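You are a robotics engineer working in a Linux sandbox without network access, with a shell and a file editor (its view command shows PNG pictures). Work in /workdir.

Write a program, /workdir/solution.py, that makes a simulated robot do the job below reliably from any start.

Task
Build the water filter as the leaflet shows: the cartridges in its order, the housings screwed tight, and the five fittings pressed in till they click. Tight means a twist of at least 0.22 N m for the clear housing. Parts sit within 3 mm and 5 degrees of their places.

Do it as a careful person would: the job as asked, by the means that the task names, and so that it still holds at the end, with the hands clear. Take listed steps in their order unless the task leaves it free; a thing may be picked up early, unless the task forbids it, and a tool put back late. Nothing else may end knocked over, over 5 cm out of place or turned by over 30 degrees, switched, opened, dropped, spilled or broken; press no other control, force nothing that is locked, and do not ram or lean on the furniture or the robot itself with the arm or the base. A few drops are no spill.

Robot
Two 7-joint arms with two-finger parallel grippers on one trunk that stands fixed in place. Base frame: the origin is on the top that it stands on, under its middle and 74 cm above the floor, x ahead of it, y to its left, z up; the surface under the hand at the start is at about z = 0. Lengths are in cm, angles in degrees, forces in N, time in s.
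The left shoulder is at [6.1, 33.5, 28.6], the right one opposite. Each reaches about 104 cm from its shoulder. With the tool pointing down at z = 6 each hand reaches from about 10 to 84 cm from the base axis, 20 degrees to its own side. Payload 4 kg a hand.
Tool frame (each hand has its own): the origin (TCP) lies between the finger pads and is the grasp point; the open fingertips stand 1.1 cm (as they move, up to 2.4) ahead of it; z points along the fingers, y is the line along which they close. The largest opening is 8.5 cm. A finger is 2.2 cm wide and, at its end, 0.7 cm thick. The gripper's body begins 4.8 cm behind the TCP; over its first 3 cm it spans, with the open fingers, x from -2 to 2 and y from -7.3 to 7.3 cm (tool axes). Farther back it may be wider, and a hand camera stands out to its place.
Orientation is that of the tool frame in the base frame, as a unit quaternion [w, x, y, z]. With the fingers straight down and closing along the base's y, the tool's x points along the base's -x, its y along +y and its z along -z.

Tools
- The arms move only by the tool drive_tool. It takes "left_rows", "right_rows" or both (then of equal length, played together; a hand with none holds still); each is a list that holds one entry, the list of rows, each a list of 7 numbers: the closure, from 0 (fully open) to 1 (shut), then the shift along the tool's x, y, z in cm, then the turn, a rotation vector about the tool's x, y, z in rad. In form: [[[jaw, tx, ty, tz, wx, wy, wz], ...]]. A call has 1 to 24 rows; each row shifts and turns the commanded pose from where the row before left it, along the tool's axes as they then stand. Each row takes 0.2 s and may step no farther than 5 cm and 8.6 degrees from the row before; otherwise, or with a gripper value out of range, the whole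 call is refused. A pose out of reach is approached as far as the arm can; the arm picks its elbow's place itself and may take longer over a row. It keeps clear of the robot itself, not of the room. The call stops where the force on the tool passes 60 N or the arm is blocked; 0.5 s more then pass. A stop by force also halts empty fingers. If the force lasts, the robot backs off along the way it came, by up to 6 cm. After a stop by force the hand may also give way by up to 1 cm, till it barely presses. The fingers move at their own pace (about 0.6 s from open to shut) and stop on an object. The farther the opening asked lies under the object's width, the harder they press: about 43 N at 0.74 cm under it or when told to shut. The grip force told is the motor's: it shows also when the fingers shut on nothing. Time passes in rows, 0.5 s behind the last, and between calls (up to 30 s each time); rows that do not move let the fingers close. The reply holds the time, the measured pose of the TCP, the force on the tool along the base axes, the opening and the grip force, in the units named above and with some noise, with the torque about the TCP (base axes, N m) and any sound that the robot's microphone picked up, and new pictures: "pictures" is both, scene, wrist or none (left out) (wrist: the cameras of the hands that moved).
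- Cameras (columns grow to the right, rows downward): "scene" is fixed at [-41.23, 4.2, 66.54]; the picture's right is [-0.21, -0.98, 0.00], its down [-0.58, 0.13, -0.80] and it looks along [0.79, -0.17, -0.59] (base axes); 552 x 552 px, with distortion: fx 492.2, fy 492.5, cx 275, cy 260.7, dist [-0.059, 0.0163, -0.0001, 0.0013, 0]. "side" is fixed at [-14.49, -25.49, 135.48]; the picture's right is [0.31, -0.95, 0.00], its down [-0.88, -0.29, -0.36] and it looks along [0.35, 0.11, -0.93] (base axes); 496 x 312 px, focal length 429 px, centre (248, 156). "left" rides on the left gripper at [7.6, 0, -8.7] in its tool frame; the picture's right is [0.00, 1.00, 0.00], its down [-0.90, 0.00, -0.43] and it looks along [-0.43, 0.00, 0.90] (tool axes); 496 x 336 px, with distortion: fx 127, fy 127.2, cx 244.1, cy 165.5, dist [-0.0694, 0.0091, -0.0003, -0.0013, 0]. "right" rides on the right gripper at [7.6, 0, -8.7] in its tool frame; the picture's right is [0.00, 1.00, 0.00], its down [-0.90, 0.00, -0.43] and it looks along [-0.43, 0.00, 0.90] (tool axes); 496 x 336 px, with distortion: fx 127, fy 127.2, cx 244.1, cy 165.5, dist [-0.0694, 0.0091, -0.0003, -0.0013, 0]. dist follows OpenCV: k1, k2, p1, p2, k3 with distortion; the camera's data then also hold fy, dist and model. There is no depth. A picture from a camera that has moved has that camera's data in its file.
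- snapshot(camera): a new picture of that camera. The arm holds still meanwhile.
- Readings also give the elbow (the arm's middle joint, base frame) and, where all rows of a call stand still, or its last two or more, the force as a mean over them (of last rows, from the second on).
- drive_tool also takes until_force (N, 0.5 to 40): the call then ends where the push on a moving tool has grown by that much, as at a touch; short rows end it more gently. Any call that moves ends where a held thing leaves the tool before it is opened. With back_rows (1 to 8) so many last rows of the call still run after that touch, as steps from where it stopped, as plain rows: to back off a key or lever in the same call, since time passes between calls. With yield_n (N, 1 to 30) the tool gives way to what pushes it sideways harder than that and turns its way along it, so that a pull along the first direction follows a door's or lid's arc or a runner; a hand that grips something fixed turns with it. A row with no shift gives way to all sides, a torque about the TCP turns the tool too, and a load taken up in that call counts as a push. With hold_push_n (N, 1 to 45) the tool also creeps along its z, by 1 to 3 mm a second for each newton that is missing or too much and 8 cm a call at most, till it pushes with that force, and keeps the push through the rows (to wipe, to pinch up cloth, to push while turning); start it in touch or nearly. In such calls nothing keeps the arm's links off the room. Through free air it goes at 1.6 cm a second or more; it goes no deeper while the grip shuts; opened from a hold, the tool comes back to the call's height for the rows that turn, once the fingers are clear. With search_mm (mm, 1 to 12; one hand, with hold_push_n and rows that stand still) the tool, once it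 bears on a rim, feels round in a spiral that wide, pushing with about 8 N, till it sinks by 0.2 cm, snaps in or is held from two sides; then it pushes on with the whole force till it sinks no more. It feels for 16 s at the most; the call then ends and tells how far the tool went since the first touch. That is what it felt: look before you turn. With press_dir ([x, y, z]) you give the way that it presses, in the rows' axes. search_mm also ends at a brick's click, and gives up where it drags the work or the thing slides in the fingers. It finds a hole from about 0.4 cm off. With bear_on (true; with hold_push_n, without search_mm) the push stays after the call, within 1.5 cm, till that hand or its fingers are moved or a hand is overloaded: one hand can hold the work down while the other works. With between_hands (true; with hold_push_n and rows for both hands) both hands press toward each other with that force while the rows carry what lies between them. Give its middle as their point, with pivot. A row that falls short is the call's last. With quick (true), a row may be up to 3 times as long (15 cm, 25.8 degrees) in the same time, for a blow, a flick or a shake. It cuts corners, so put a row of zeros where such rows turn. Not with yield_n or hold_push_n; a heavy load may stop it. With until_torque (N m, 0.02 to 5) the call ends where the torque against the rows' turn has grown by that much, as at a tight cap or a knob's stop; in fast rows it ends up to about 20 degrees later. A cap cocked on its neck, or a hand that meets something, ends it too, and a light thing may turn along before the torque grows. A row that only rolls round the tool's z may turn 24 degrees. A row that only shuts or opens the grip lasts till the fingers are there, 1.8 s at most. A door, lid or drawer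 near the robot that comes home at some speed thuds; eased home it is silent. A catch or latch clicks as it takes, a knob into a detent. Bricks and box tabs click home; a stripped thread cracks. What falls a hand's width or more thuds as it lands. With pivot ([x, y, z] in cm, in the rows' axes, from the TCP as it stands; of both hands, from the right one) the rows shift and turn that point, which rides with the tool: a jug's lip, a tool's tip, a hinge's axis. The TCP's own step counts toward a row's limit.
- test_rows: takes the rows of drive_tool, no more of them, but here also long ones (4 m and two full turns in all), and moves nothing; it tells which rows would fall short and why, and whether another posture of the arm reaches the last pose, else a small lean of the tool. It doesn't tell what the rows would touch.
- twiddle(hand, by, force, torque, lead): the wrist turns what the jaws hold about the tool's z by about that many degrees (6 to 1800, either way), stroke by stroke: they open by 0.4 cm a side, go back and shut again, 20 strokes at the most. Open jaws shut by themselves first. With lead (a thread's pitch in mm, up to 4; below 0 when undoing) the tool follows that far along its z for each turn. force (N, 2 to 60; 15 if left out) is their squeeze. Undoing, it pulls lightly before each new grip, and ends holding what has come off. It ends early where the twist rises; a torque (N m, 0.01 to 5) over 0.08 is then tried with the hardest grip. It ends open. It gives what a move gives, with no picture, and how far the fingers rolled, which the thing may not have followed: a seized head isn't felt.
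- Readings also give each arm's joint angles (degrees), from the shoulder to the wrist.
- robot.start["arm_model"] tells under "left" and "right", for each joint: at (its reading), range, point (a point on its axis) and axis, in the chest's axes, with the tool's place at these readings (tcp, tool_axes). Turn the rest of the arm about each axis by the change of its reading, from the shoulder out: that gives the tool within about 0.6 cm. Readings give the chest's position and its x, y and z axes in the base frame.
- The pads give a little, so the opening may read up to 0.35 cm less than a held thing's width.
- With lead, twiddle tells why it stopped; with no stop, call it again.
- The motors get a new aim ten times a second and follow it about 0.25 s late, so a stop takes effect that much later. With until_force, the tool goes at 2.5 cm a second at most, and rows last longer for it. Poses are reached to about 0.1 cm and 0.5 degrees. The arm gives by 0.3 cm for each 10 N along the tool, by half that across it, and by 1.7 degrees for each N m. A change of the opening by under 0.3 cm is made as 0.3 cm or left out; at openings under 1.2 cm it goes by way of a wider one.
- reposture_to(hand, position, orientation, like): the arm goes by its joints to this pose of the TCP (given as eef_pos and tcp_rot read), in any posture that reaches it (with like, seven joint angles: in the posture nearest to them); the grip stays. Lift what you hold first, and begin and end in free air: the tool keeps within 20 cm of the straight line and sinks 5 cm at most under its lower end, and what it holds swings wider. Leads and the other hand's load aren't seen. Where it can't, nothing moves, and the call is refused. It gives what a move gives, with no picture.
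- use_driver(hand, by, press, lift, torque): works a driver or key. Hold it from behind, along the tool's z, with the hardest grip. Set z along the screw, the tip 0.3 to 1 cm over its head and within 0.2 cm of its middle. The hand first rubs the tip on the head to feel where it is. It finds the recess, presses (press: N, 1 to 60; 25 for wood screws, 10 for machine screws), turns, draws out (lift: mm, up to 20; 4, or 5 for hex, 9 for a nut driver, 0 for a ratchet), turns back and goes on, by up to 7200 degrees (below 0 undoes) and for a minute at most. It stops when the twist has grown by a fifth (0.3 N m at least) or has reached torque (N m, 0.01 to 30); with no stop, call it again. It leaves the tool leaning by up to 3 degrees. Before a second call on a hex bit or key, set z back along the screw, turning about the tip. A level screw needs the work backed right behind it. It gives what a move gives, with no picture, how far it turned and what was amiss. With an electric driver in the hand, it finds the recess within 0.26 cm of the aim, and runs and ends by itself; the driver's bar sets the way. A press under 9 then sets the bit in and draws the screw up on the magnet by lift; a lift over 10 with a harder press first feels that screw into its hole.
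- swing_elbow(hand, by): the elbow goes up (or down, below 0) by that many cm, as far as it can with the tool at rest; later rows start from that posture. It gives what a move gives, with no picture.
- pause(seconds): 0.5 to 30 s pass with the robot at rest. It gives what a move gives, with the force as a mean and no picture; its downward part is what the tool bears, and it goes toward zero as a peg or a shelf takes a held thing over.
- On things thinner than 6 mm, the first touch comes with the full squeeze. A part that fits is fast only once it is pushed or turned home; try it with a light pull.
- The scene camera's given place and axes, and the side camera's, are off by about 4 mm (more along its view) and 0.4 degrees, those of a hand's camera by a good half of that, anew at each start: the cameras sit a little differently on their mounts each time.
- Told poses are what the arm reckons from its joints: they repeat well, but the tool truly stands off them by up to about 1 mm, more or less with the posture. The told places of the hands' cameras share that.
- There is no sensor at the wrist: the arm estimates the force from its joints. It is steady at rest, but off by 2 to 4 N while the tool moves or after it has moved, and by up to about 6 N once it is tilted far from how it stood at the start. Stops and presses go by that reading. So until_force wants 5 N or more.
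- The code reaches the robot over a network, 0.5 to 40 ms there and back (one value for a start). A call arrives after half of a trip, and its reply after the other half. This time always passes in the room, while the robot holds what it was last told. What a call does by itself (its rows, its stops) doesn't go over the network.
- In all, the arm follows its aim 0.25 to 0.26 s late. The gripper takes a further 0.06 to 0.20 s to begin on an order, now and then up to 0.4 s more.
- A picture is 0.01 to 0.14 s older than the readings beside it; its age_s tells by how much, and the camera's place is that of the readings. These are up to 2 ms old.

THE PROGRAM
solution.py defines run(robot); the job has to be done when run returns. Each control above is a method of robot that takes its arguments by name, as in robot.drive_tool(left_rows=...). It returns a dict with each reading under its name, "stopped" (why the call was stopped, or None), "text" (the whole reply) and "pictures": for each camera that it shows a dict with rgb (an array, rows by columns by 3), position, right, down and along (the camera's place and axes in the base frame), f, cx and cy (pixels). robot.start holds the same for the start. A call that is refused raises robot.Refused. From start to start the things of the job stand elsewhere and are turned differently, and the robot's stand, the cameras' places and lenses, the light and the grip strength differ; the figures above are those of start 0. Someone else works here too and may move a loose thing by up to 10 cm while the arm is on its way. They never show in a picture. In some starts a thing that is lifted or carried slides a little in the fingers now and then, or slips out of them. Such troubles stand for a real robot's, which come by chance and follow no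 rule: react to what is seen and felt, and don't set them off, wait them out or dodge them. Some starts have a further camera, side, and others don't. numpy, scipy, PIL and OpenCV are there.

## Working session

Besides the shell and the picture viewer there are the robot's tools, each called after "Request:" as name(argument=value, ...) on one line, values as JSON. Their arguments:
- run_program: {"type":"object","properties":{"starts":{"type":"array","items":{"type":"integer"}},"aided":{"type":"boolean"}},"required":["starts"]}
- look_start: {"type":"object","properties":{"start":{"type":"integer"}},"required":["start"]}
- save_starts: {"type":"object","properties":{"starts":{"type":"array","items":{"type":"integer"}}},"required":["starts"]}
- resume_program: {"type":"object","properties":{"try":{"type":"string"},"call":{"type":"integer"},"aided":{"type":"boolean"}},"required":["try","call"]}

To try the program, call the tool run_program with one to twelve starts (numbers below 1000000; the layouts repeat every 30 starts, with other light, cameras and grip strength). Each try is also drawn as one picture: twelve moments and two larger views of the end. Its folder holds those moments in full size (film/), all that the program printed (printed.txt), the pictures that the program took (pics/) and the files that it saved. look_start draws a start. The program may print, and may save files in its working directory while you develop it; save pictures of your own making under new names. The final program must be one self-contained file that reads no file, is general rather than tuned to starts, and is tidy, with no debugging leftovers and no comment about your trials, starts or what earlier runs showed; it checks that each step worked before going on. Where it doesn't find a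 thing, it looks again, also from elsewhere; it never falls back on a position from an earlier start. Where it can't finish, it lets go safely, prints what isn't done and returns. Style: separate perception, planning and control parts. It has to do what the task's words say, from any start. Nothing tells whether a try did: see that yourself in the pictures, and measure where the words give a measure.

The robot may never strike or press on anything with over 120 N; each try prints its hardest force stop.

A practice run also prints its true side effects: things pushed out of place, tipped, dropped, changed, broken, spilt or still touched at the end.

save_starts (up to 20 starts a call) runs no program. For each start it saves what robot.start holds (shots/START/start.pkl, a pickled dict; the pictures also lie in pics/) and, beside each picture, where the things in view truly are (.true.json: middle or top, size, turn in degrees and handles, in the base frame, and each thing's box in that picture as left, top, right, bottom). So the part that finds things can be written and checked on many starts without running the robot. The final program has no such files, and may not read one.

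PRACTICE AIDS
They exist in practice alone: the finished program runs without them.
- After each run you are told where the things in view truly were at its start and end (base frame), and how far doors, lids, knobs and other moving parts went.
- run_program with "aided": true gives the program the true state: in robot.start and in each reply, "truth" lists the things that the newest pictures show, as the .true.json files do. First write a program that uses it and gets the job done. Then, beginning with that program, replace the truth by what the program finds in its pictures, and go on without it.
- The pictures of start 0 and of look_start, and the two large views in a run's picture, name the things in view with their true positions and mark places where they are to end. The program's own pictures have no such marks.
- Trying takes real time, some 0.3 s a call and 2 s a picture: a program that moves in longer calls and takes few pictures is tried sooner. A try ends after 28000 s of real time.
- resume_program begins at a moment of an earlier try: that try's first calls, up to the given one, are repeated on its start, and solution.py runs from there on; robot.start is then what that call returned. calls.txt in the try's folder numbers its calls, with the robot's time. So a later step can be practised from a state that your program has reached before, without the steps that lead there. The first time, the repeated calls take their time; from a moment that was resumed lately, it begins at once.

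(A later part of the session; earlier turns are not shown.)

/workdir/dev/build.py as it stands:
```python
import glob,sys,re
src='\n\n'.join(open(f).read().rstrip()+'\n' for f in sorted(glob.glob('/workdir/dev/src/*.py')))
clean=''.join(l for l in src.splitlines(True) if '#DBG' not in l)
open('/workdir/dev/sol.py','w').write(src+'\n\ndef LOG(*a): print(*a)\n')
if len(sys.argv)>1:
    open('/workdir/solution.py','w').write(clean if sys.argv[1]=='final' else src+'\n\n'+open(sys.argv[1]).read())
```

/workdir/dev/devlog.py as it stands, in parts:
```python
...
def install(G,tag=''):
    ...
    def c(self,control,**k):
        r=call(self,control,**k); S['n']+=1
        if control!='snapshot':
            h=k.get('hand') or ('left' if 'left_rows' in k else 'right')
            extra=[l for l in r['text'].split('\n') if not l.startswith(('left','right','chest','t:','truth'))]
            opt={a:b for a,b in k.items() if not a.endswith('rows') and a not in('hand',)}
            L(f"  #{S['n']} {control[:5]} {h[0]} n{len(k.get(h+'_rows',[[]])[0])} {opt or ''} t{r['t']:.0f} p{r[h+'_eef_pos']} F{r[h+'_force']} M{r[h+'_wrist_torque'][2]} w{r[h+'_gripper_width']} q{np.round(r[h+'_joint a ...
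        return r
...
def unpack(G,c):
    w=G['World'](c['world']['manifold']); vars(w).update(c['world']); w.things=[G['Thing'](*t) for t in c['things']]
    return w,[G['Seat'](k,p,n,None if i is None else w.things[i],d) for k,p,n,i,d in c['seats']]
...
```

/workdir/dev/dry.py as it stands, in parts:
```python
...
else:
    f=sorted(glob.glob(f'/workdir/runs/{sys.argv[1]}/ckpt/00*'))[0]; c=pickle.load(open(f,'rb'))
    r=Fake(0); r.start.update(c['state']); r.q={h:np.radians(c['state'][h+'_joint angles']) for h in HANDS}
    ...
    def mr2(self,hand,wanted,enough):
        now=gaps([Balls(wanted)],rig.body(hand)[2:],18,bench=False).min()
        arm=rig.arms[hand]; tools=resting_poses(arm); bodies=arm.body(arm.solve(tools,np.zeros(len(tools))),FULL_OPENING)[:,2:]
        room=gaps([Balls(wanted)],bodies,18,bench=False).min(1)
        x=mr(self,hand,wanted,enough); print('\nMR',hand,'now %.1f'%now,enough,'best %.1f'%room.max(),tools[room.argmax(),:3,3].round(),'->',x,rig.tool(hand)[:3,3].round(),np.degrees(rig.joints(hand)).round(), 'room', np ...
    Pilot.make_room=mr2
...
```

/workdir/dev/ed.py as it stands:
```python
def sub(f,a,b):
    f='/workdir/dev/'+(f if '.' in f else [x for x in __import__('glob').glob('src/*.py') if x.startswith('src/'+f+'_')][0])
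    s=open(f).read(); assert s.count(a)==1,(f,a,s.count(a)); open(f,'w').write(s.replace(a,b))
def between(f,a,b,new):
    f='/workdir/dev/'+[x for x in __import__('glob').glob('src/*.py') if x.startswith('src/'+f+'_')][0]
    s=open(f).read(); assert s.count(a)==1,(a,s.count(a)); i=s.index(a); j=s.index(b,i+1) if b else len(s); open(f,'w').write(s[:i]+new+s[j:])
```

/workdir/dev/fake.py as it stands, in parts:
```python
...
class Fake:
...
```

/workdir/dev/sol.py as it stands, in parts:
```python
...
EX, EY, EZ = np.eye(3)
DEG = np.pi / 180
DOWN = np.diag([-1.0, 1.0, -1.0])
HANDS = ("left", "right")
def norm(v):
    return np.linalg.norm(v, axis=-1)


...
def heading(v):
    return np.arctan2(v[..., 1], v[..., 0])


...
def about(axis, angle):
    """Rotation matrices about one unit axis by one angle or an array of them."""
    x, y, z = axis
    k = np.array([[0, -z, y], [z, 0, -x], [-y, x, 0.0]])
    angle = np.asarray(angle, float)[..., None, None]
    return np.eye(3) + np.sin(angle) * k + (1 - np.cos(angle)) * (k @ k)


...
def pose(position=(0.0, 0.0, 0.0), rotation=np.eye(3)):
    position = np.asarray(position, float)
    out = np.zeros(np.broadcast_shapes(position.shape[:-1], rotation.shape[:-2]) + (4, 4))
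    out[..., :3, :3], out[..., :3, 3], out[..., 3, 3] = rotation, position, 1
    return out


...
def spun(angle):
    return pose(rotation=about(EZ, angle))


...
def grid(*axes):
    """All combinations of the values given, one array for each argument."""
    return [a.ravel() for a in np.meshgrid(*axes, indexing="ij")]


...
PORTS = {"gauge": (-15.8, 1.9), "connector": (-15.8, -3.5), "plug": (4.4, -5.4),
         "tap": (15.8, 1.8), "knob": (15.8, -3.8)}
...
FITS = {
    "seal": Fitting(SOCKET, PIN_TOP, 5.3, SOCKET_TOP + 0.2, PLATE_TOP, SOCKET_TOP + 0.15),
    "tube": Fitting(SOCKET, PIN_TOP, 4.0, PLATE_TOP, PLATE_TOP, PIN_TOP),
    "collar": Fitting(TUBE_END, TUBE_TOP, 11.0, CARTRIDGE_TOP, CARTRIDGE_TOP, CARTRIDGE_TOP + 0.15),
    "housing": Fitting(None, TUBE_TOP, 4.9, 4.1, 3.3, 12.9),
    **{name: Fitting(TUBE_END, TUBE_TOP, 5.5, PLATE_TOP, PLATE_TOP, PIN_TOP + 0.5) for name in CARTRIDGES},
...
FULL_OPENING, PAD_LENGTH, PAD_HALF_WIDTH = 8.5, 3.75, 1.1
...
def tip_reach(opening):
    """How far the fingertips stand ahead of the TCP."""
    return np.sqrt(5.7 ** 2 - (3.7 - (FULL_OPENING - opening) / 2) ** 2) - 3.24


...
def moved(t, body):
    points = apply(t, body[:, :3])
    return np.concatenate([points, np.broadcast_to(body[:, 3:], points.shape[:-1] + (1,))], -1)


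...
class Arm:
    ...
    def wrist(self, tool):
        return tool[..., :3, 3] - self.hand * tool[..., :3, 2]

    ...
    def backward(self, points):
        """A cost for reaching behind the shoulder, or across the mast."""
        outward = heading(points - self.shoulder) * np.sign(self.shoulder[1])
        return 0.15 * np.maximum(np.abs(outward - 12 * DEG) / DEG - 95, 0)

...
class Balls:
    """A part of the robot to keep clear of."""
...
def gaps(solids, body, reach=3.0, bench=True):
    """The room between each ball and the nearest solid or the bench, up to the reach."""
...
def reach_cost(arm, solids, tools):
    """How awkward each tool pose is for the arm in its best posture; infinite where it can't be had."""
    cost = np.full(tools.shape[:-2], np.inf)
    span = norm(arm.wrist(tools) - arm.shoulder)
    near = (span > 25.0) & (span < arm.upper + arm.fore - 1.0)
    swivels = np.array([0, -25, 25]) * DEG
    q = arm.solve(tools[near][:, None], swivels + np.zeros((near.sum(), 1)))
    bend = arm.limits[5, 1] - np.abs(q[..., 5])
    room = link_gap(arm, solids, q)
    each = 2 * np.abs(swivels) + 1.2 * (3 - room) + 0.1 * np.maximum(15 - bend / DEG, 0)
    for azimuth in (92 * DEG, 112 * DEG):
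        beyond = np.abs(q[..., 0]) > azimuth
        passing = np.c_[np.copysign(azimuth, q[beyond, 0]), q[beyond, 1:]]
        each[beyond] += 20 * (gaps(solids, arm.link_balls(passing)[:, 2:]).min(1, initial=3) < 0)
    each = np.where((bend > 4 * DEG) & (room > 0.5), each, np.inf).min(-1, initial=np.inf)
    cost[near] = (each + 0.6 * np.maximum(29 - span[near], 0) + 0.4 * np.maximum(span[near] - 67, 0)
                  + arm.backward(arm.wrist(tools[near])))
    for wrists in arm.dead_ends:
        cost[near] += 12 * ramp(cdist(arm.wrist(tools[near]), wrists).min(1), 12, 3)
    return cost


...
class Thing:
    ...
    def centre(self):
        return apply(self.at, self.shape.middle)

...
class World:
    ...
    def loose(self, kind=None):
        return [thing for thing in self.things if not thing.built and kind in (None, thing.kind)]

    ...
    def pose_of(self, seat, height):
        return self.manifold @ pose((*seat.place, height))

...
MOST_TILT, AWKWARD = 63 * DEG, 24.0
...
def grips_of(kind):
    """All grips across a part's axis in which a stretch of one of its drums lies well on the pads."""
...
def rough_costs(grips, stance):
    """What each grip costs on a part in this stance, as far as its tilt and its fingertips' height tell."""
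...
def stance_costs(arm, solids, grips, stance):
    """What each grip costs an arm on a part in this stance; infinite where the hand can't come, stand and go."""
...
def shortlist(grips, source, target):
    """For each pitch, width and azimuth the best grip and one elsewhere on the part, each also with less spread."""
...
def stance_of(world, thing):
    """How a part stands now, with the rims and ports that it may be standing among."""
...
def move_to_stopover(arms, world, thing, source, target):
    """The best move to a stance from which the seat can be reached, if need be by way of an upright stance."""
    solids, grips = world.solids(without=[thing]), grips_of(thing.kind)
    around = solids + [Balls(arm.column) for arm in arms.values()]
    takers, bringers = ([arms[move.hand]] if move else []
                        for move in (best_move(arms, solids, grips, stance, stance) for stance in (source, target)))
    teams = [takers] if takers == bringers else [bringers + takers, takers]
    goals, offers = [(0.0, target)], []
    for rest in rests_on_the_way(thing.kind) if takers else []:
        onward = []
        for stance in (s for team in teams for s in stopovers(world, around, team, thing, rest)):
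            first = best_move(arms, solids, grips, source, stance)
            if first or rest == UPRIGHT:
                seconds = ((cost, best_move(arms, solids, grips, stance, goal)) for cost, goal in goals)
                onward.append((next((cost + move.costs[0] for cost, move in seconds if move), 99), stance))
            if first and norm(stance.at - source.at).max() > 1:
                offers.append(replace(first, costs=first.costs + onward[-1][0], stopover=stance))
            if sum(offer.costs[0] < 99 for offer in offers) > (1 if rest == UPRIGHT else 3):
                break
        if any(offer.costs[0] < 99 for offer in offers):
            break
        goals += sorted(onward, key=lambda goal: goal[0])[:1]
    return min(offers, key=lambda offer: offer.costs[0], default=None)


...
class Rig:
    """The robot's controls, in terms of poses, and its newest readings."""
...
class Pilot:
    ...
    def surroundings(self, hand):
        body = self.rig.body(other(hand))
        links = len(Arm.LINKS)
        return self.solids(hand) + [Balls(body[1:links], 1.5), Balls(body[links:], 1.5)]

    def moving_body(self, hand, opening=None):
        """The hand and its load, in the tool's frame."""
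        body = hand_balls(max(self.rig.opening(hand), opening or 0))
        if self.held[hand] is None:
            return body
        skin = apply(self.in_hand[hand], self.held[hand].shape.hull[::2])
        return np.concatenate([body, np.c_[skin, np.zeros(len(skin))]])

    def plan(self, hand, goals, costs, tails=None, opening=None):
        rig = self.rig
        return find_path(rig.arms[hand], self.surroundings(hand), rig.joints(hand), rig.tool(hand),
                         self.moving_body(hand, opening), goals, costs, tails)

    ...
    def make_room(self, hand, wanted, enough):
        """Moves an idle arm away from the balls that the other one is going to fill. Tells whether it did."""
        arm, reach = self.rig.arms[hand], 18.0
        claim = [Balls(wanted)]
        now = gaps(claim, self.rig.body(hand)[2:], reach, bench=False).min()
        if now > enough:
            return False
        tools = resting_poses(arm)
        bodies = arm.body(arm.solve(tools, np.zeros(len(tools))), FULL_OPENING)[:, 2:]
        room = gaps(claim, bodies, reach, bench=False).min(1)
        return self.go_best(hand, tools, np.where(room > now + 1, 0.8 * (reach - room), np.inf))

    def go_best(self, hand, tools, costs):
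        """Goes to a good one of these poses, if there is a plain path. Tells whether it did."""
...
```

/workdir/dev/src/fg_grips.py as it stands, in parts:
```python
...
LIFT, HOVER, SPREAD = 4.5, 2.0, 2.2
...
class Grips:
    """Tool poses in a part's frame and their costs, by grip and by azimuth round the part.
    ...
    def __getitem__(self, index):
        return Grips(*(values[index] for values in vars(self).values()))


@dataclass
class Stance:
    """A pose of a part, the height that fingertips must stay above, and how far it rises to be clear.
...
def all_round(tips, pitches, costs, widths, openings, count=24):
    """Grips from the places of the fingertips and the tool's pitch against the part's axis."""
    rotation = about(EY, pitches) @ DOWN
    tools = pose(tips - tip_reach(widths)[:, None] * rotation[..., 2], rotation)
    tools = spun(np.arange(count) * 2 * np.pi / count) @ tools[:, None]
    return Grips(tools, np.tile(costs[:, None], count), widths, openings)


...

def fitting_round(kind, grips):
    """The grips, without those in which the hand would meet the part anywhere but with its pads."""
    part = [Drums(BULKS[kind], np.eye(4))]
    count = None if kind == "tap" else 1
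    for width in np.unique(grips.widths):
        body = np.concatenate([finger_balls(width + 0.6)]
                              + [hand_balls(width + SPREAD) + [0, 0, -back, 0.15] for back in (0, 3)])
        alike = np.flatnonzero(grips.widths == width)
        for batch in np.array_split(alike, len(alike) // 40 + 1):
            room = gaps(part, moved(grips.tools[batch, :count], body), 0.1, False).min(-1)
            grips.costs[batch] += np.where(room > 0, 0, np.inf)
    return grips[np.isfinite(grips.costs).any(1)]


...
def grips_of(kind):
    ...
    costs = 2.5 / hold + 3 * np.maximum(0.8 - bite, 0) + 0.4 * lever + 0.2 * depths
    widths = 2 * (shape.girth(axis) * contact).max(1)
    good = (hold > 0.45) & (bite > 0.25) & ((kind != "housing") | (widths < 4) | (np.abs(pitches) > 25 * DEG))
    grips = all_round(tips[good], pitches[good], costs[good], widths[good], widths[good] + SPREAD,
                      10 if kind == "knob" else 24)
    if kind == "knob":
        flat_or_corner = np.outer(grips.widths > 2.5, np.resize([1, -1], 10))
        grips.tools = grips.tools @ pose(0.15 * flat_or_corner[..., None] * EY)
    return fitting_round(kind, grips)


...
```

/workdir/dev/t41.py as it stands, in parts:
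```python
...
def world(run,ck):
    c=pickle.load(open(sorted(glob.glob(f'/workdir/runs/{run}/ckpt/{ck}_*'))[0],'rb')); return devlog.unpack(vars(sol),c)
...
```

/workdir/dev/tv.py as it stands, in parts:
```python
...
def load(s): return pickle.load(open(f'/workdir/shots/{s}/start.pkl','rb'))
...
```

```bash
cd /workdir/dev; PYTHONPATH=. python3 - <<'E'
from ed import *
sub('h','''        return self.go_best(hand, tools, np.where(room > now + 1, 0.8 * (reach - room), np.inf))''',
'''        costs = 0.8 * (reach - room) + 6 * np.maximum(enough + 2 - room, 0)
        return self.go_best(hand, tools, np.where(room > now + 1, costs, np.inf))''')
E
python3 build.py; W=900 FROM=12 TO=15 ./dd 028_start15 028_start16; echo; MR=1 FROM=12 TO=13 timeout 500 python3 dry.py 028_start16 v 2>&1 | cut -c1-220 | head -40
```

```text
RAI DET REP DET REP the housing of socket 1: the left hand finds no way RAI DET REP [hou [7, -16] l14>[28, -15]U] hou20 DET REP DET REP the housing of socket 2: the left hand finds no way [hou [20, -23] r15>[45, 53]U] hou9 RAI DET REP DET REP the housing of socket 3: the left hand finds no way RAI DET REP DET REP the housing of socket 3: the left hand finds no way DET REP DET REP the housing of socket 3: the left hand finds no way DET REP DET REP the housing of socket 3: the left hand finds no way DET REP DET REP the housing of socket 3: the left hand finds no way FAILED the housing of socket 3 L028_start15 calls [130, 23] t 313 
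[hou [22, -28] l6>[13, -20]U] RAI DET hou8 RAI REP RAI [hou [24, -8] l6>[13, -17]U] hou6 [hou [4, 17] r9>[29, -12]] [hou [31, -7] l7>[13, -17]U] hou10 L028_start16 calls [158, 27] t 260 


MR right now -1.3 5.0 best 14.5 [-28. -67.  22.] -> True [ 63. -33.  54.] [14. 13. 21. 60. -8. 74. 95.] room [15. 14. 13. 13. 12. 12. 12. 12. 11. 11. 11. 11.]

MR right now 18.0 5.0 best 18.0 [58. -9. 54.] -> False [ 63. -33.  54.] [14. 13. 21. 60. -8. 74. 95.] room [18. 18. 18. 18. 18. 18. 18. 18. 18. 18. 18. 18.]
[hou [22, -28] l6>[13, -20]U] 
MR right now 18.0 5.0 best 18.0 [58. -9. 54.] -> False [ 63. -33.  54.] [14. 13. 21. 60. -8. 74. 95.] room [18. 18. 18. 18. 18. 18. 18. 18. 18. 18. 18. 18.]

MR right now 18.0 5.0 best 18.0 [58. -9. 54.] -> False [ 63. -33.  54.] [14. 13. 21. 60. -8. 74. 95.] room [18. 18. 18. 18. 18. 18. 18. 18. 18. 18. 18. 18.]
RAI 
MR right now 2.1 5.0 best 12.3 [-10. -79.  22.] -> True [ 63. -34.  54.] [14. 13. 21. 60. -8. 73. 96.] room [12. 12. 11. 10. 10. 10.  9.  9.  9.  9.  9.  9.]
[hou [13, -20] l2] 
MR right now 18.0 5.0 best 18.0 [ 37. -19.  17.] -> False [ 63. -34.  54.] [14. 13. 21. 60. -8. 73. 96.] room [18. 18. 18. 18. 18. 18. 18. 18. 18. 18. 18. 18.]

MR right now 18.0 5.0 best 18.0 [ 37. -19.  17.] -> False [ 63. -34.  54.] [14. 13. 21. 60. -8. 73. 96.] room [18. 18. 18. 18. 18. 18. 18. 18. 18. 18. 18. 18.]

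MR right now 18.0 5.0 best 18.0 [ 37. -19.  17.] -> False [ 63. -34.  54.] [14. 13. 21. 60. -8. 73. 96.] room [18. 18. 18. 18. 18. 18. 18. 18. 18. 18. 18. 18.]

MR right now 18.0 6.0 best 18.0 [ 37. -19.  17.] -> False [ 63. -34.  54.] [14. 13. 21. 60. -8. 73. 96.] room [18. 18. 18. 18. 18. 18. 18. 18. 18. 18. 18. 18.]
DET hou8 L028_start16 calls [46, 8] t 73
```

```bash
cd /workdir/dev; cat > /tmp/x.py <<'E'
s=open('dry.py').read()
s=s.replace("        x=mr(self,hand,wanted,enough);","""        if os.environ['MR']=='2' and now<enough:
            rc=reach_cost(arm,self.surroundings(hand),tools)
            for i in np.argsort(-room)[:60:3]: print(tools[i,:3,3].round(),'room %.1f reach %.1f'%(room[i],rc[i]),'free %.1f'%gaps(self.surroundings(hand),moved(tools[i],self.moving_body(hand))).min(),self.plan(hand,tools[i:i+1],np.zeros(1)) is not None)
        x=mr(self,hand,wanted,enough);""",1)
open('dry.py','w').write(s)
E
python3 /tmp/x.py;  MR=2 FROM=12 TO=13 timeout 500 python3 dry.py 028_start15 v 2>&1 | cut -c1-220 | head -46
```

```text
MR right now 6.0 5.0 best 18.0 [ 12. -67.  17.] -> False [ 56. -10.  25.] [ 30.  21.  10.  96. -10.  42. 104.] room [18. 18. 18. 18. 18. 18. 18. 18. 18. 18. 18. 18.]
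[-28. -67.  22.] room 7.2 reach inf free -25.1 False
[-28. -67.  22.] room 7.2 reach inf free -22.3 False
[-27. -66.  36.] room 6.2 reach inf free -20.9 False
[-22. -62.  24.] room 5.6 reach inf free -19.4 False
[-18. -58.  17.] room 5.4 reach inf free -15.2 False
[-18. -58.  17.] room 5.4 reach inf free -12.4 False
[-10. -79.  22.] room 5.2 reach inf free -36.7 False
[-34. -74.  54.] room 5.2 reach inf free -26.9 False
[-10. -77.  36.] room 4.6 reach inf free -31.3 False
[-10. -77.  36.] room 4.6 reach inf free -32.8 False
[ -8. -71.  24.] room 4.4 reach inf free -27.1 False
[ -6. -66.  17.] room 4.3 reach inf free -23.9 False
[-13. -87.  54.] room 4.1 reach inf free -40.3 False
[-13. -87.  54.] room 4.1 reach inf free -38.7 False
[ 16. -90.  54.] room 2.7 reach inf free -43.0 False
[ 12. -67.  17.] room 2.5 reach inf free -25.9 False
[ 13. -73.  24.] room 2.5 reach inf free -29.1 False
[ 13. -73.  24.] room 2.5 reach inf free -27.5 False
[ 14. -79.  36.] room 2.3 reach inf free -37.7 False
[ 14. -81.  22.] room 2.2 reach inf free -35.8 False

MR right now -1.9 5.0 best 7.2 [-28. -67.  22.] -> True [58. -9. 54.] [33. 12. 13. 60. -5. 73. 94.] room [7. 6. 6. 5. 5. 5. 5. 4. 4. 4. 3. 3.]
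[-28. -67.  22.] room 8.2 reach inf free -25.1 False
[-28. -67.  22.] room 8.2 reach inf free -22.3 False
[-27. -66.  36.] room 7.2 reach inf free -20.9 False
[-22. -62.  24.] room 6.6 reach inf free -19.4 False
[-18. -58.  17.] room 6.4 reach inf free -15.2 False
[-18. -58.  17.] room 6.4 reach inf free -12.4 False
[-10. -79.  22.] room 6.3 reach inf free -36.7 False
[-34. -74.  54.] room 6.0 reach inf free -26.9 False
[-10. -77.  36.] room 5.7 reach inf free -31.3 False
[-10. -77.  36.] room 5.7 reach inf free -32.8 False
[ -8. -71.  24.] room 5.3 reach inf free -27.1 False
[ -6. -66.  17.] room 5.2 reach inf free -23.9 False
[-13. -87.  54.] room 5.1 reach inf free -40.3 False
[-13. -87.  54.] room 5.1 reach inf free -38.7 False
[ 16. -90.  54.] room 3.6 reach inf free -43.0 False
[ 12. -67.  17.] room 3.5 reach inf free -25.9 False
[ 13. -73.  24.] room 3.5 reach inf free -29.1 False
[ 13. -73.  24.] room 3.5 reach inf free -27.5 False
[ 14. -79.  36.] room 3.4 reach inf free -37.7 False
[ 14. -81.  22.] room 3.3 reach inf free -35.8 False

MR right now 0.4 6.0 best 8.2 [-28. -67.  22.] -> False [58. -9. 54.] [33. 12. 13. 60. -5. 73. 94.] room [8. 7. 7. 6. 6. 6. 6. 5. 5. 5. 4. 3.]
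```

```bash
cd /workdir/dev; PYTHONPATH=. python3 - <<'E'
from ed import *
sub('e','''    for wrists in arm.dead_ends:
''','''    cost[near] += 3 * np.maximum(19 - norm(arm.wrist(tools[near]) - arm.shoulder * [1, -1, 1] - 7 * EZ), 0)
    for wrists in arm.dead_ends:
''')
sub('fg','''        if any(offer.costs[0] < 99 for offer in offers):
            break
''','''        if any(offer.costs[0] < AWKWARD + 4 for offer in offers):
            break
''')
E
python3 build.py; time W=900 FROM=12 TO=15 ./dd 028_start15 028_start16
```

```text
[hou [35, -28] r7>[52, -36]] [hou [48, -32] l6>[48, -32]U] hou7 [hou [20, -23] r15>[23, -17]U] DET REP DET CLE REP [hou [7, -16] l16>[18, -20]U] RAI hou13 L028_start15 calls [143, 27] t 229 
RAI [hou [22, -28] l6>[33, 65]U] RAI hou6 [hou [24, -8] l6>[13, -17]U] RAI [hou [4, 17] r10>[29, -12]] RAI [hou [31, -7] l7>[13, -17]U] RAI hou10 L028_start16 calls [155, 27] t 227 
real	0m24.373s
user	0m45.349s
sys	0m0.477s
```

```bash
cd /workdir/dev; time W=1200 ./dd 028_start12 028_start13 028_start14 028_start19 028_start17 028_start18
```

```text
RAI RAI RAI RAI [hou [26, -32] l6>[48, 53]U] hou7 [hou [7, -15] l7>[48, 53]U] RAI [hou [30, -41] r9>[41, -35]] [hou [43, -30] l7>[15, -2]U] RAI hou9 [plu [47, 21] l20>[46, 52]] plu8 RAI tap10 L028_start12 calls [586, 144] t 853 
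[hou [39, -45] r6>[9, 13]U] RAI hou7 RAI [hou [69, -41] r6>[11, 15]U] [hou [55, -57] r11>[52, -54]U] RAI [plu [54, -38] r20>[10, 15]] DET RAI RAI plu6 RAI [con [31, -30] l10>[11, -18]] con11 RAI RAI RAI tap11 L028_start13 calls [567, 141] t 816 
RAI RAI RAI [hou [34, -21] r7>[38, 55]U] RAI RAI [hou [9, -9] l8>[35, 63]] CLE DET [hou [35, 58] l6>[35, 58]U] RAI RAI hou9 RAI [hou [15, -21] l10>[38, 55]U] RAI [plu [50, 4] r22>[26, -18]] RAI RAI [con [17, -11] l8>[33, -15]] Traceback (most recent call last):   File "/workdir/dev/dry.py", line 79, in <module>     b.install(s)     ~~~~~~~~~^^^   File "/workdir/dev/sol.py", line 2318, in install     self.bring(seat)     ~~~~~~~~~~^^^^^^   File "/workdir/dev/sol.py", line 2381, in bring     thing, move = self.choose(seat)                   ~~~~~~~~~~~^^^^^^   File "/workdir/dev/sol.py", line 2365, in choose     self.scout.survey()     ~~~~~~~~~~~~~~~~~^^   File "/workdir/dev/sol.py", line 2129, in survey     self.take_stock(views, world.surveyed)     ~~~~~~~~~~~~~~~^^^^^^^^^^^^^^^^^^^^^^^   File "/workdir/dev/sol.py", line 2154, in take_stock     world.racks = find_racks(plan, world.open_bench(plan), world.racks if world.surveyed else {})                   ~~~~~~~~~~^^^^^^^^^^^^^^^^^^^^^^^^^^^^^^^^^^^^^^^^^^^^^^^^^^^^^^^^^^^^^^^^^^^^^   File "/workdir/dev/sol.py", line 1002, in find_racks     scores, angles = plan.best(template, np.arange(0, 180, 2) * DEG)                      ~~~~~
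RAI RAI RAI CLE [hou [43, -42] l6>[48, 6]U] RAI CLE RAI hou7 [hou [23, -43] l9>[42, 56]] [hou [40, 51] l6>[40, 51]U] RAI hou7 DET [hou [5, -14] r21>[43, 48]U] RAI DET [plu [43, -33] l19>[52, 42]] CLE DET RAI RAI RAI RAI RAI CLE CLE DET REP DET REP CLE the connector: the left hand finds no way RAI DET DET CLE REP CLE the connector: the left hand finds no way CLE RAI CLE DET CLE REP DET the connector: the left hand finds no way RAI DET DET CLE REP CLE the connector: the left hand finds no way CLE RAI CLE DET CLE REP DET the connector: the left hand finds no way FAILED the connector L028_start19 calls [542, 122] t 906 
[hou [15, -63] r6>[33, 8]U] RAI [hou [51, -56] r6>[33, 8]U] CLE RAI RAI [hou [4, -45] r14>[43, -59]U] RAI [plu [57, -45] r17>[41, 19]] RAI RAI [con [30, -54] r8>[33, 6]] RAI RAI Traceback (most recent call last):   File "/workdir/dev/dry.py", line 79, in <module>     b.install(s)     ~~~~~~~~~^^^   File "/workdir/dev/sol.py", line 2318, in install     self.bring(seat)     ~~~~~~~~~~^^^^^^   File "/workdir/dev/sol.py", line 2381, in bring     thing, move = self.choose(seat)                   ~~~~~~~~~~~^^^^^^   File "/workdir/dev/sol.py", line 2365, in choose     self.scout.survey()     ~~~~~~~~~~~~~~~~~^^   File "/workdir/dev/sol.py", line 2129, in survey     self.take_stock(views, world.surveyed)     ~~~~~~~~~~~~~~~^^^^^^^^^^^^^^^^^^^^^^^   File "/workdir/dev/sol.py", line 2154, in take_stock     world.racks = find_racks(plan, world.open_bench(plan), world.racks if world.surveyed else {})                   ~~~~~~~~~~^^^^^^^^^^^^^^^^^^^^^^^^^^^^^^^^^^^^^^^^^^^^^^^^^^^^^^^^^^^^^^^^^^^^^   File "/workdir/dev/sol.py", line 1002, in find_racks     scores, angles = plan.best(template, np.arange(0, 180, 2) * DEG)                      ~~~~~~~~~^^^^^^^^^^^^^^^^^^^^^^^^^^^^^^^^^^^^^^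   File
RAI [hou [14, -9] l6>[31, 63]U] RAI RAI RAI [hou [35, -3] l7>[31, 63]U] RAI RAI [hou [15, -22] l8>[27, 71]] [hou [28, 65] l7>[28, 65]U] hou7 RAI [plu [6, 15] l20>[32, -5]] RAI tap13 L028_start18 calls [619, 144] t 873 
real	3m36.266s
user	6m56.278s
sys	0m5.616s
```

```bash
cd /workdir/dev; FROM=18 timeout 500 python3 dry.py 028_start14 2>&1 | tail -12 | cut -c1-250; grep -n "def find_racks" -A32 src/d_perception.py; grep -n "def best(" -B3 -A32 src/d_perception.py
```

```text
  File "/workdir/dev/sol.py", line 789, in best
    score = self.match(template, angle)
  File "/workdir/dev/sol.py", line 782, in match
    score += cv2.filter2D(self.layer(feature, z), -1, kernel, borderType=cv2.BORDER_CONSTANT)
                          ~~~~~~~~~~^^^^^^^^^^^^
  File "/workdir/dev/sol.py", line 770, in layer
    for view, (maps, weight) in zip(self.views, self._maps(z)))
                                                ~~~~~~~~~~^^^
  File "/workdir/dev/sol.py", line 756, in _maps
    pixels = view.project(points)
             ^^^^^^^^^^^^
AttributeError: 'V' object has no attribute 'project'
459:def find_racks(plan, allowed, known):
460-    """The poses of the wooden racks, by name. A known one keeps its pose unless it shows clearly better nearby."""
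461-    racks = dict(known)
462-    for name, size in RACKS.items():
463-        low, high = -size / 2, size / 2
464-        template = [patch("wood", size[2], box_points(low, high, 0.4), 1),
465-                    patch("wood", size[2], frame_points(low, high, 1.5, 0.4), -1)]
466-        if name == "tube" and name not in known:
467-            template += [patch("blue", z, PEGS.a[:, :2], 0.3) for z in (2.0, 5.0)]
468-        if name == "seal" and name not in known:
469-            template.append(patch("red", size[2], box_points(low, high, 0.4), 4))
470-        scores, angles = plan.best(template, np.arange(0, 180, 2) * DEG)
471-        free, least = allowed.copy(), 0.42
472-        for taken in racks.keys() - {name}:
473-            free &= ~plan.within(racks[taken], -RACKS[taken] / 2 - 1, RACKS[taken] / 2 + 1)
474-        if name in known:
475-            apart = norm(plan.points - known[name][:3, 3])
476-            free &= (apart < 12) & (apart.min() < 1)
477-            least = max(least, plan.match(template, heading(known[name][:3, 0])).flat[apart.argmin()] + 0.12)
478-        scores[~free] = -9
479-        cell = np.unravel_index(scores.argmax(), scores.shape)
480-        if scores[cell] > least:
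481-            racks[name] = pose(plan.points[cell], about(EZ, angles[cell]))
482-    return racks
483-
484-
485-def find_leaflet(views, usual):
486-    """The leaflet's frame, by the step in brightness at its lower edge and its sides."""
487-    half = LEAFLET_WIDTH / 2
488-    lower = np.c_[np.linspace(-half + 1, half - 1, 16), np.zeros((16, 2))]
489-    side = np.c_[np.full(8, half), np.zeros(8), np.linspace(1, 15, 8)]
490-    edge = np.concatenate([lower, side, side * [-1, 1, 1]])
491-    inward = np.repeat([EZ, -EX, EX], [16, 8, 8], 0)
250-            score += cv2.filter2D(self.layer(feature, z), -1, kernel, borderType=cv2.BORDER_CONSTANT)
251-        return score
252-
253:    def best(self, template, angles):
254-        scores = np.full(self.points.shape[:2], -9, np.float32)
255-        chosen = np.zeros_like(scores)
256-        for angle in angles:
257-            score = self.match(template, angle)
258-            chosen[score > scores] = angle
259-            scores = np.maximum(score, scores)
260-        return scores, chosen
261-
262-    def within(self, frame, low, high):
263-        local = apply(inverse(frame), self.points.reshape(-1, 3))[:, :2]
264-        return ((local > low[:2]) & (local < high[:2])).all(1).reshape(self.points.shape[:2])
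265-
266-    def peaks(self, scores, count, apart, least):
267-        scores, found = scores.copy(), []
268-        while len(found) < count and scores.max() > least:
269-            cell = np.unravel_index(scores.argmax(), scores.shape)
270-            found.append(cell)
271-            scores[norm(self.points - self.points[cell]) < apart] = -9
272-        return found
273-
274-
275-def patch(feature, z, points, weight):
276-    points = np.asarray(points, float).reshape(-1, 2)
277-    return feature, z, points, np.full(len(points), weight / len(points))
278-
279-
280-def box_points(low, high, step):
281-    return np.stack(grid(*(np.arange(a + step / 2, b, step) for a, b in zip(low[:2], high[:2]))), -1)
282-
283-
284-def frame_points(low, high, width, step):
285-    points = box_points(low[:2] - width, high[:2] + width, step)
```

```bash
cd /workdir/dev; MR=1 FROM=17 TO=18 timeout 500 python3 dry.py 028_start19 v 2>&1 | cut -c1-220 | head -40; awk '/^ *#[0-9]/{n=$1} /PRINT/{print n, substr($0,7,130)}' ../runs/028_start19/log.txt | uniq -f1 -c
```

```text
MR right now 18.0 5.0 best 18.0 [ 50. -13.  22.] -> False [ 60. -13.  29.] [19. 38. -3. 56.  2. 86. 69.] room [18. 18. 18. 18. 18. 18. 18. 18. 18. 18. 18. 18.]

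MR right now 3.1 5.0 best 10.5 [-10. -79.  22.] -> True [ 42. -50.  24.] [-20.  17.   8. 100.  -3.  64.  94.] room [10. 10. 10.  9.  9.  9.  9.  9.  9.  8.  8.  8.]
RAI [con [8, 0] l45] 
MR right now 18.0 5.0 best 18.0 [ 37. -19.  17.] -> False [ 42. -50.  24.] [-20.  17.   8. 100.  -3.  64.  94.] room [18. 18. 18. 18. 18. 18. 18. 18. 18. 18. 18. 18.]
RAI 
MR right now 18.0 5.0 best 18.0 [ 37. -19.  17.] -> False [ 42. -50.  24.] [-20.  17.   8. 100.  -3.  64.  94.] room [18. 18. 18. 18. 18. 18. 18. 18. 18. 18. 18. 18.]

MR right now 18.0 5.0 best 18.0 [ 37. -19.  17.] -> False [ 42. -50.  24.] [-20.  17.   8. 100.  -3.  64.  94.] room [18. 18. 18. 18. 18. 18. 18. 18. 18. 18. 18. 18.]

MR right now 18.0 5.0 best 18.0 [ 37. -19.  17.] -> False [ 42. -50.  24.] [-20.  17.   8. 100.  -3.  64.  94.] room [18. 18. 18. 18. 18. 18. 18. 18. 18. 18. 18. 18.]

MR right now 18.0 5.0 best 18.0 [ 37. -19.  17.] -> False [ 42. -50.  24.] [-20.  17.   8. 100.  -3.  64.  94.] room [18. 18. 18. 18. 18. 18. 18. 18. 18. 18. 18. 18.]
con8 L028_start19 calls [33, 6] t 53
      1 #135 the seal of socket 3: the left arm was stopped on its way: stopped in row 5 (left hand): the held thing left the tool; the command
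      7 #151 the seal of socket 3: the grip missed
      1 #217 GAVE UP the seal of socket 3
      1 #519 the housing of socket 1: the part is no longer where it was
      7 #762 the plug: reposture_to was refused: it found no way there; nothing moved
      1 #778 GAVE UP the plug
      1 #781 Stopped: reposture_to was refused: it found no way there; nothing moved.
      1 #781 Not done: the seal of socket 3, the plug, the gauge, the connector, the tap, the knob.
```

```bash
cd /workdir/dev; cat > t42.py <<'E'
from fake import *
import devlog,sys
G=vars(sol)
f=sorted(glob.glob(f'/workdir/runs/{sys.argv[1]}/ckpt/00*'))[0]; c=pickle.load(open(f,'rb'))
r=Fake(0); r.start.update(c['state']); r.q={h:np.radians(c['state'][h+'_joint angles']) for h in HANDS}
rig=Rig(r); world,seats=devlog.unpack(G,c)
for t in world.things: print(t.kind,t.centre.round(1),'axis',t.at[:3,2].round(2))
print(world.manifold[:3,3],np.degrees(heading(world.manifold[:3,0])))
for k,s in enumerate(seats[:15]):
    s.thing=world.loose(s.kind)[0]; s.thing.built=True; s.thing.at=world.pose_of(s,FITS[s.kind].home)
t=world.loose('connector')[0]; seat=seats[17]
solids=world.solids(without=[t]); grips=grips_of(t.kind); src=stance_of(world,t)
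for slack in (0,.6):
  src=replace(src,slack=slack)
  g=shortlist(grips,src,src)
  for h,a in rig.arms.items():
    near=solids+[Balls(b.column,.5) for b in rig.arms.values() if b is not a]
    cs=stance_costs(a,near,g,src); rc=rough_costs(g,src)
    for i in np.argsort(cs,None)[:6]:
        i,j=np.unravel_index(i,cs.shape); T=src.at@g.tools[i,j]
        if np.isfinite(cs[i,j]): print(h,slack,'%.1f'%cs[i,j],'rough %.1f'%rc[i,j],'reach %.1f'%reach_cost(a,near,T[None])[0],'back %.1f'%a.backward(a.wrist(T)),'z',T[:3,2].round(2),'x',T[:3,0].round(2),'wrist',a.wrist(T).round(),'w',g.widths[i])
E
python3 t42.py 028_start19; ls ../runs/028_start19/ ../runs/028_start19/film | head -30
```

```text
housing [ 23.3 -42.7   2.8] axis [-0.28 -0.96 -0.  ]
housing [ 43.  -42.4   2.8] axis [-0.07  1.   -0.  ]
housing [  5.1 -14.4   2.8] axis [-0.83  0.56  0.  ]
tube [27.4 26.6  5.6] axis [ 0. -0.  1.]
tube [17.  28.2  5.6] axis [-0. -0.  1.]
tube [22.2 27.4  5.6] axis [ 0. -0.  1.]
seal [41.7 14.3  1.8] axis [-0. -0.  1.]
seal [41.2 23.4  1.8] axis [-0. -0.  1.]
seal [40.9 32.5  1.8] axis [ 0. -0.  1.]
orange [15.2  7.3  3.6] axis [-0.  0.  1.]
black [18.1 43.6  3.6] axis [-0.  0.  1.]
white [13.7 13.7  3.6] axis [ 0. -0.  1.]
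gauge [ 49.2 -12.    1.8] axis [0. 0. 1.]
knob [ 59.2 -23.6   1.5] axis [-0. -0.  1.]
plug [ 42.8 -33.1   1.3] axis [-0.  0. -1.]
connector [ 8.4 -0.4  1.1] axis [-0.01 -1.   -0.  ]
tap [38.3 -4.7  0.9] axis [ 0.68  0.73 -0.08]
collar [ 50.4 -26.2   0.6] axis [-0. -0.  1.]
collar [ 26.2 -24.7   0.6] axis [0. 0. 1.]
collar [ 34.4 -28.2   0.6] axis [-0.  0.  1.]
[28.26  2.02  0.  ] -90.20549088351449
../runs/028_start19/:
calls.txt
ckpt
film
film.png
log.txt
paths.pkl
pics
printed.txt
solution.py
views

../runs/028_start19/film:
00_0s.png
01_41s.png
02_103s.png
03_142s.png
04_198s.png
05_276s.png
06_431s.png
07_596s.png
08_717s.png
09_910s.png
10_1226s.png
11_1363s.png
```

```bash
cd /workdir/dev; grep -n "SHAPES\b" src/b_models.py | head; sed -n '/^SHAPES/,/^RESTS/p' src/b_models.py | head -90; grep -n "all_round\|on_edge" src/*.py
```

```text
142:SHAPES = {
159:KNOB_WITH_CORNERS = Shape(SHAPES["knob"].drums[:2] + [drum(2.0, 3.0, 1.38, "green")] + [
161:BULKS = {**SHAPES, "housing": Shape([drum(0, 9.4, 2.83, "blue"), drum(9.4, 11.0, 1.7, "blue")])}
180:    shape, rotation = SHAPES[kind], about(EY, rest[0] * DEG) @ about(EZ, rest[1] * DEG)
208:SEATED = {"seal": Shape(SHAPES["seal"].drums + [drum(0, SOCKET_TOP - PLATE_TOP, 2.4, "none")]),
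209:          "tube": Shape(SHAPES["tube"].drums + [drum(0, SOCKET_TOP - PLATE_TOP, 2.4, "none", bore=2.11)]),
210:          **{name: Shape(SHAPES[name].drums + [drum(0, PORT_TOP - 3.0, 1.0, "none", bore=0.52)]) for name in PORTS}}
SHAPES = {
    "tube": Shape([drum(0, 8.8, 0.68, "sky", bore=0.42, inside="black")]),
    "seal": Shape(pipe(2.75 * direction(np.arange(17) * np.pi / 8) + 0.25 * EZ, 0.25, "red")),
    "white": cartridge_shape("pale", "white"),
    "black": cartridge_shape("black", "soot"),
    "orange": cartridge_shape("orange", "orange"),
    "collar": Shape([drum(0, 1.2, 1.52, "dim", "grey", bore=0.74, inside="black")]),
    "housing": Shape([drum(0, 1.2, 2.83, "blue", bore=2.72), drum(9.0, 9.4, 2.83, "blue"),
                      drum(9.4, 11.0, 1.7, "blue")]),
    "plug": Shape([drum(0, 1.2, 0.48, "red"), drum(1.2, 2.6, 0.92, "red")]),
    "gauge": Shape([drum(0, 1.2, 0.5, "orange"), drum(1.2, 1.9, 0.85, "orange"), drum(1.9, 3.55, 1.8, "black"),
                    drum(3.55, 3.6, 1.6, "white")]),
    "connector": Shape([drum(0, 1.2, 0.48, "blue"), drum(1.2, 2.8, 1.08, "blue"), drum(2.8, 4.75, 0.7, "blue")]),
    "knob": Shape([drum(0, 1.2, 0.5, "green"), drum(1.2, 2.0, 0.8, "green"), drum(2.0, 3.0, 1.55, "green")]),
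    "tap": tap_shape(),
}

KNOB_WITH_CORNERS = Shape(SHAPES["knob"].drums[:2] + [drum(2.0, 3.0, 1.38, "green")] + [
    drum(2.0, 3.0, 0.5, "green", at=1.1 * direction(angle * DEG)[:2]) for angle in range(18, 360, 72)])
BULKS = {**SHAPES, "housing": Shape([drum(0, 9.4, 2.83, "blue"), drum(9.4, 11.0, 1.7, "blue")])}
KIT = {"housing": 3, "tube": 3, "seal": 3, "orange": 1, "black": 1, "white": 1, "gauge": 1, "knob": 1, "plug": 1,
       "connector": 1, "tap": 1, "collar": 3}

# The ways in which each part can rest, as its tilt and its roll about its own axis in degrees.
UPRIGHT, LYING, HEAD_DOWN = (0, 0), (90, 0), (180, 0)
RESTS = {
src/fg_grips.py:49:def all_round(tips, pitches, costs, widths, openings, count=24):
src/fg_grips.py:57:def on_edge(point, pitches):
src/fg_grips.py:81:        tips = on_edge(np.array([0, 2.64, 0.04]), pitches) - np.outer(np.sign(pitches), 0.5 * DOWN[0])
src/fg_grips.py:82:        return all_round(tips, pitches, 8 * np.abs(pitches), np.full(7, 0.65), np.full(7, SPREAD))
src/fg_grips.py:100:    grips = all_round(tips[good], pitches[good], costs[good], widths[good], widths[good] + SPREAD,
src/fg_grips.py:114:    grips = all_round(on_edge(height * EZ, pitches), pitches, 4 * np.abs(pitches), openings, openings)
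```

```bash
cd /workdir/dev; PYTHONPATH=. python3 - <<'E'
from ed import *
between('fg','def all_round(','def fitting_round(','''def pitched(pitches):
    return about(EY, pitches) @ DOWN


def all_round(tips, rotation, costs, widths, openings, count=24):
    """Grips from the places of the fingertips and the tool's rotation, repeated round the part's axis."""
    tools = pose(tips - tip_reach(widths)[:, None] * rotation[..., 2], rotation)
    tools = spun(np.arange(count) * 2 * np.pi / count) @ tools[:, None]
    return Grips(tools, np.tile(costs[:, None], count), widths, openings)


def on_edge(point, pitches):
    """Places of the fingertips' middle that put their lowest edge on a point."""
    return point + (PAD_HALF_WIDTH * np.sign(pitches))[:, None] * pitched(pitches)[..., 0]


def end_grips(length, count):
    """Grips from end to end, with which a lying part can be got out of a corner."""
    sides, depths = grid((-90 * DEG, 90 * DEG), (0.3, 0.6))
    rotation, widths = about(EX, sides) @ DOWN, np.full(4, length)
    return all_round(length / 2 * EZ + depths[:, None] * rotation[..., 2], rotation, 12 - depths, widths,
                     widths + SPREAD, count)


''')
sub('fg','all_round(tips, pitches, 8 *','all_round(tips, pitched(pitches), 8 *')
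sub('fg','''    rotation = about(EY, pitches) @ DOWN
    tips = heights''','''    rotation = pitched(pitches)
    tips = heights''')
between('fg','    grips = all_round(tips[good]','    return fitting_round','''    count = 10 if kind == "knob" else 24
    grips = all_round(tips[good], rotation[good], costs[good], widths[good], widths[good] + SPREAD, count)
    if kind == "knob":
        flat_or_corner = np.outer(grips.widths > 2.5, np.resize([1, -1], count))
        grips.tools = grips.tools @ pose(0.15 * flat_or_corner[..., None] * EY)
    if kind in PORTS and kind != "tap":
        grips += end_grips(top, count)
''')
sub('fg','all_round(on_edge(height * EZ, pitches), pitches,','all_round(on_edge(height * EZ, pitches), pitched(pitches),')
sub('fg','''        return Grips(*(values[index] for values in vars(self).values()))
''','''        return Grips(*(values[index] for values in vars(self).values()))

    def __add__(self, more):
        return Grips(*map(np.concatenate, zip(vars(self).values(), vars(more).values())))
''')
E
grep -n "def all_round" -B6 -A6 src/fg_grips.py | head -30; python3 build.py; python3 t42.py 028_start19 | tail -8; FROM=15 TO=18 timeout 500 python3 dry.py 028_start19 v 2>&1 | cut -c1-220 | head -40
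```

```text
50-
51-
52-def pitched(pitches):
53-    return about(EY, pitches) @ DOWN
54-
55-
56:def all_round(tips, rotation, costs, widths, openings, count=24):
57-    """Grips from the places of the fingertips and the tool's rotation, repeated round the part's axis."""
58-    tools = pose(tips - tip_reach(widths)[:, None] * rotation[..., 2], rotation)
59-    tools = spun(np.arange(count) * 2 * np.pi / count) @ tools[:, None]
60-    return Grips(tools, np.tile(costs[:, None], count), widths, openings)
61-
62-
left 0 7.1 rough 6.9 reach 0.0 back 0.0 z [-0.5   0.   -0.87] x [-0.87  0.    0.5 ] wrist [25. -0. 29.] w 4.75
left 0 8.3 rough 8.2 reach 0.0 back 0.0 z [-0.5   0.   -0.87] x [-0.87  0.    0.5 ] wrist [25. -0. 29.] w 4.75
right 0 7.1 rough 6.9 reach 0.0 back 0.0 z [-0.5   0.   -0.87] x [-0.87  0.    0.5 ] wrist [25. -0. 29.] w 4.75
right 0 8.3 rough 8.2 reach 0.0 back 0.0 z [-0.5   0.   -0.87] x [-0.87  0.    0.5 ] wrist [25. -0. 29.] w 4.75
left 0.6 7.1 rough 6.9 reach 0.0 back 0.0 z [-0.5   0.   -0.87] x [-0.87  0.    0.5 ] wrist [25. -0. 29.] w 4.75
left 0.6 8.3 rough 8.2 reach 0.0 back 0.0 z [-0.5   0.   -0.87] x [-0.87  0.    0.5 ] wrist [25. -0. 29.] w 4.75
right 0.6 7.1 rough 6.9 reach 0.0 back 0.0 z [-0.5   0.   -0.87] x [-0.87  0.    0.5 ] wrist [25. -0. 29.] w 4.75
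right 0.6 8.3 rough 8.2 reach 0.0 back 0.0 z [-0.5   0.   -0.87] x [-0.87  0.    0.5 ] wrist [25. -0. 29.] w 4.75
[plu [43, -33] l19>[52, 42]] RAI [plu [53, 41] l15] RAI RAI [gau [49, -12] l2] RAI [con [8, 0] l19>[45, 8]] RAI DET [con [46, 6] l10] RAI L028_start19 calls [126, 27] t 200
```

```bash
cd /workdir/dev; for s in 12 13 14 15 16 17 18 19 20 21 22 23; do echo $s $(grep -h "Not done\|is built" ../runs/028_start$s/printed.txt | cut -c1-120); done; cat x_job.py; cat opts.json; python3 build.py x_job.py; python3 -m pyflakes sol.py 2>/dev/null | head
```

```text
12 [1061] The filter is built.
13
14
15
16
17
18 [944] The filter is built.
19
20 [971] The filter is built.
21 [992] The filter is built.
22 [1014] The filter is built.
23 [905] The filter is built.
import sys; sys.path.insert(0,'/workdir/dev')
import devlog
_run=run
def run(robot):
    devlog.job(globals(),robot,_run)
{"rounds":8,"goon":1,"loud":0}
```

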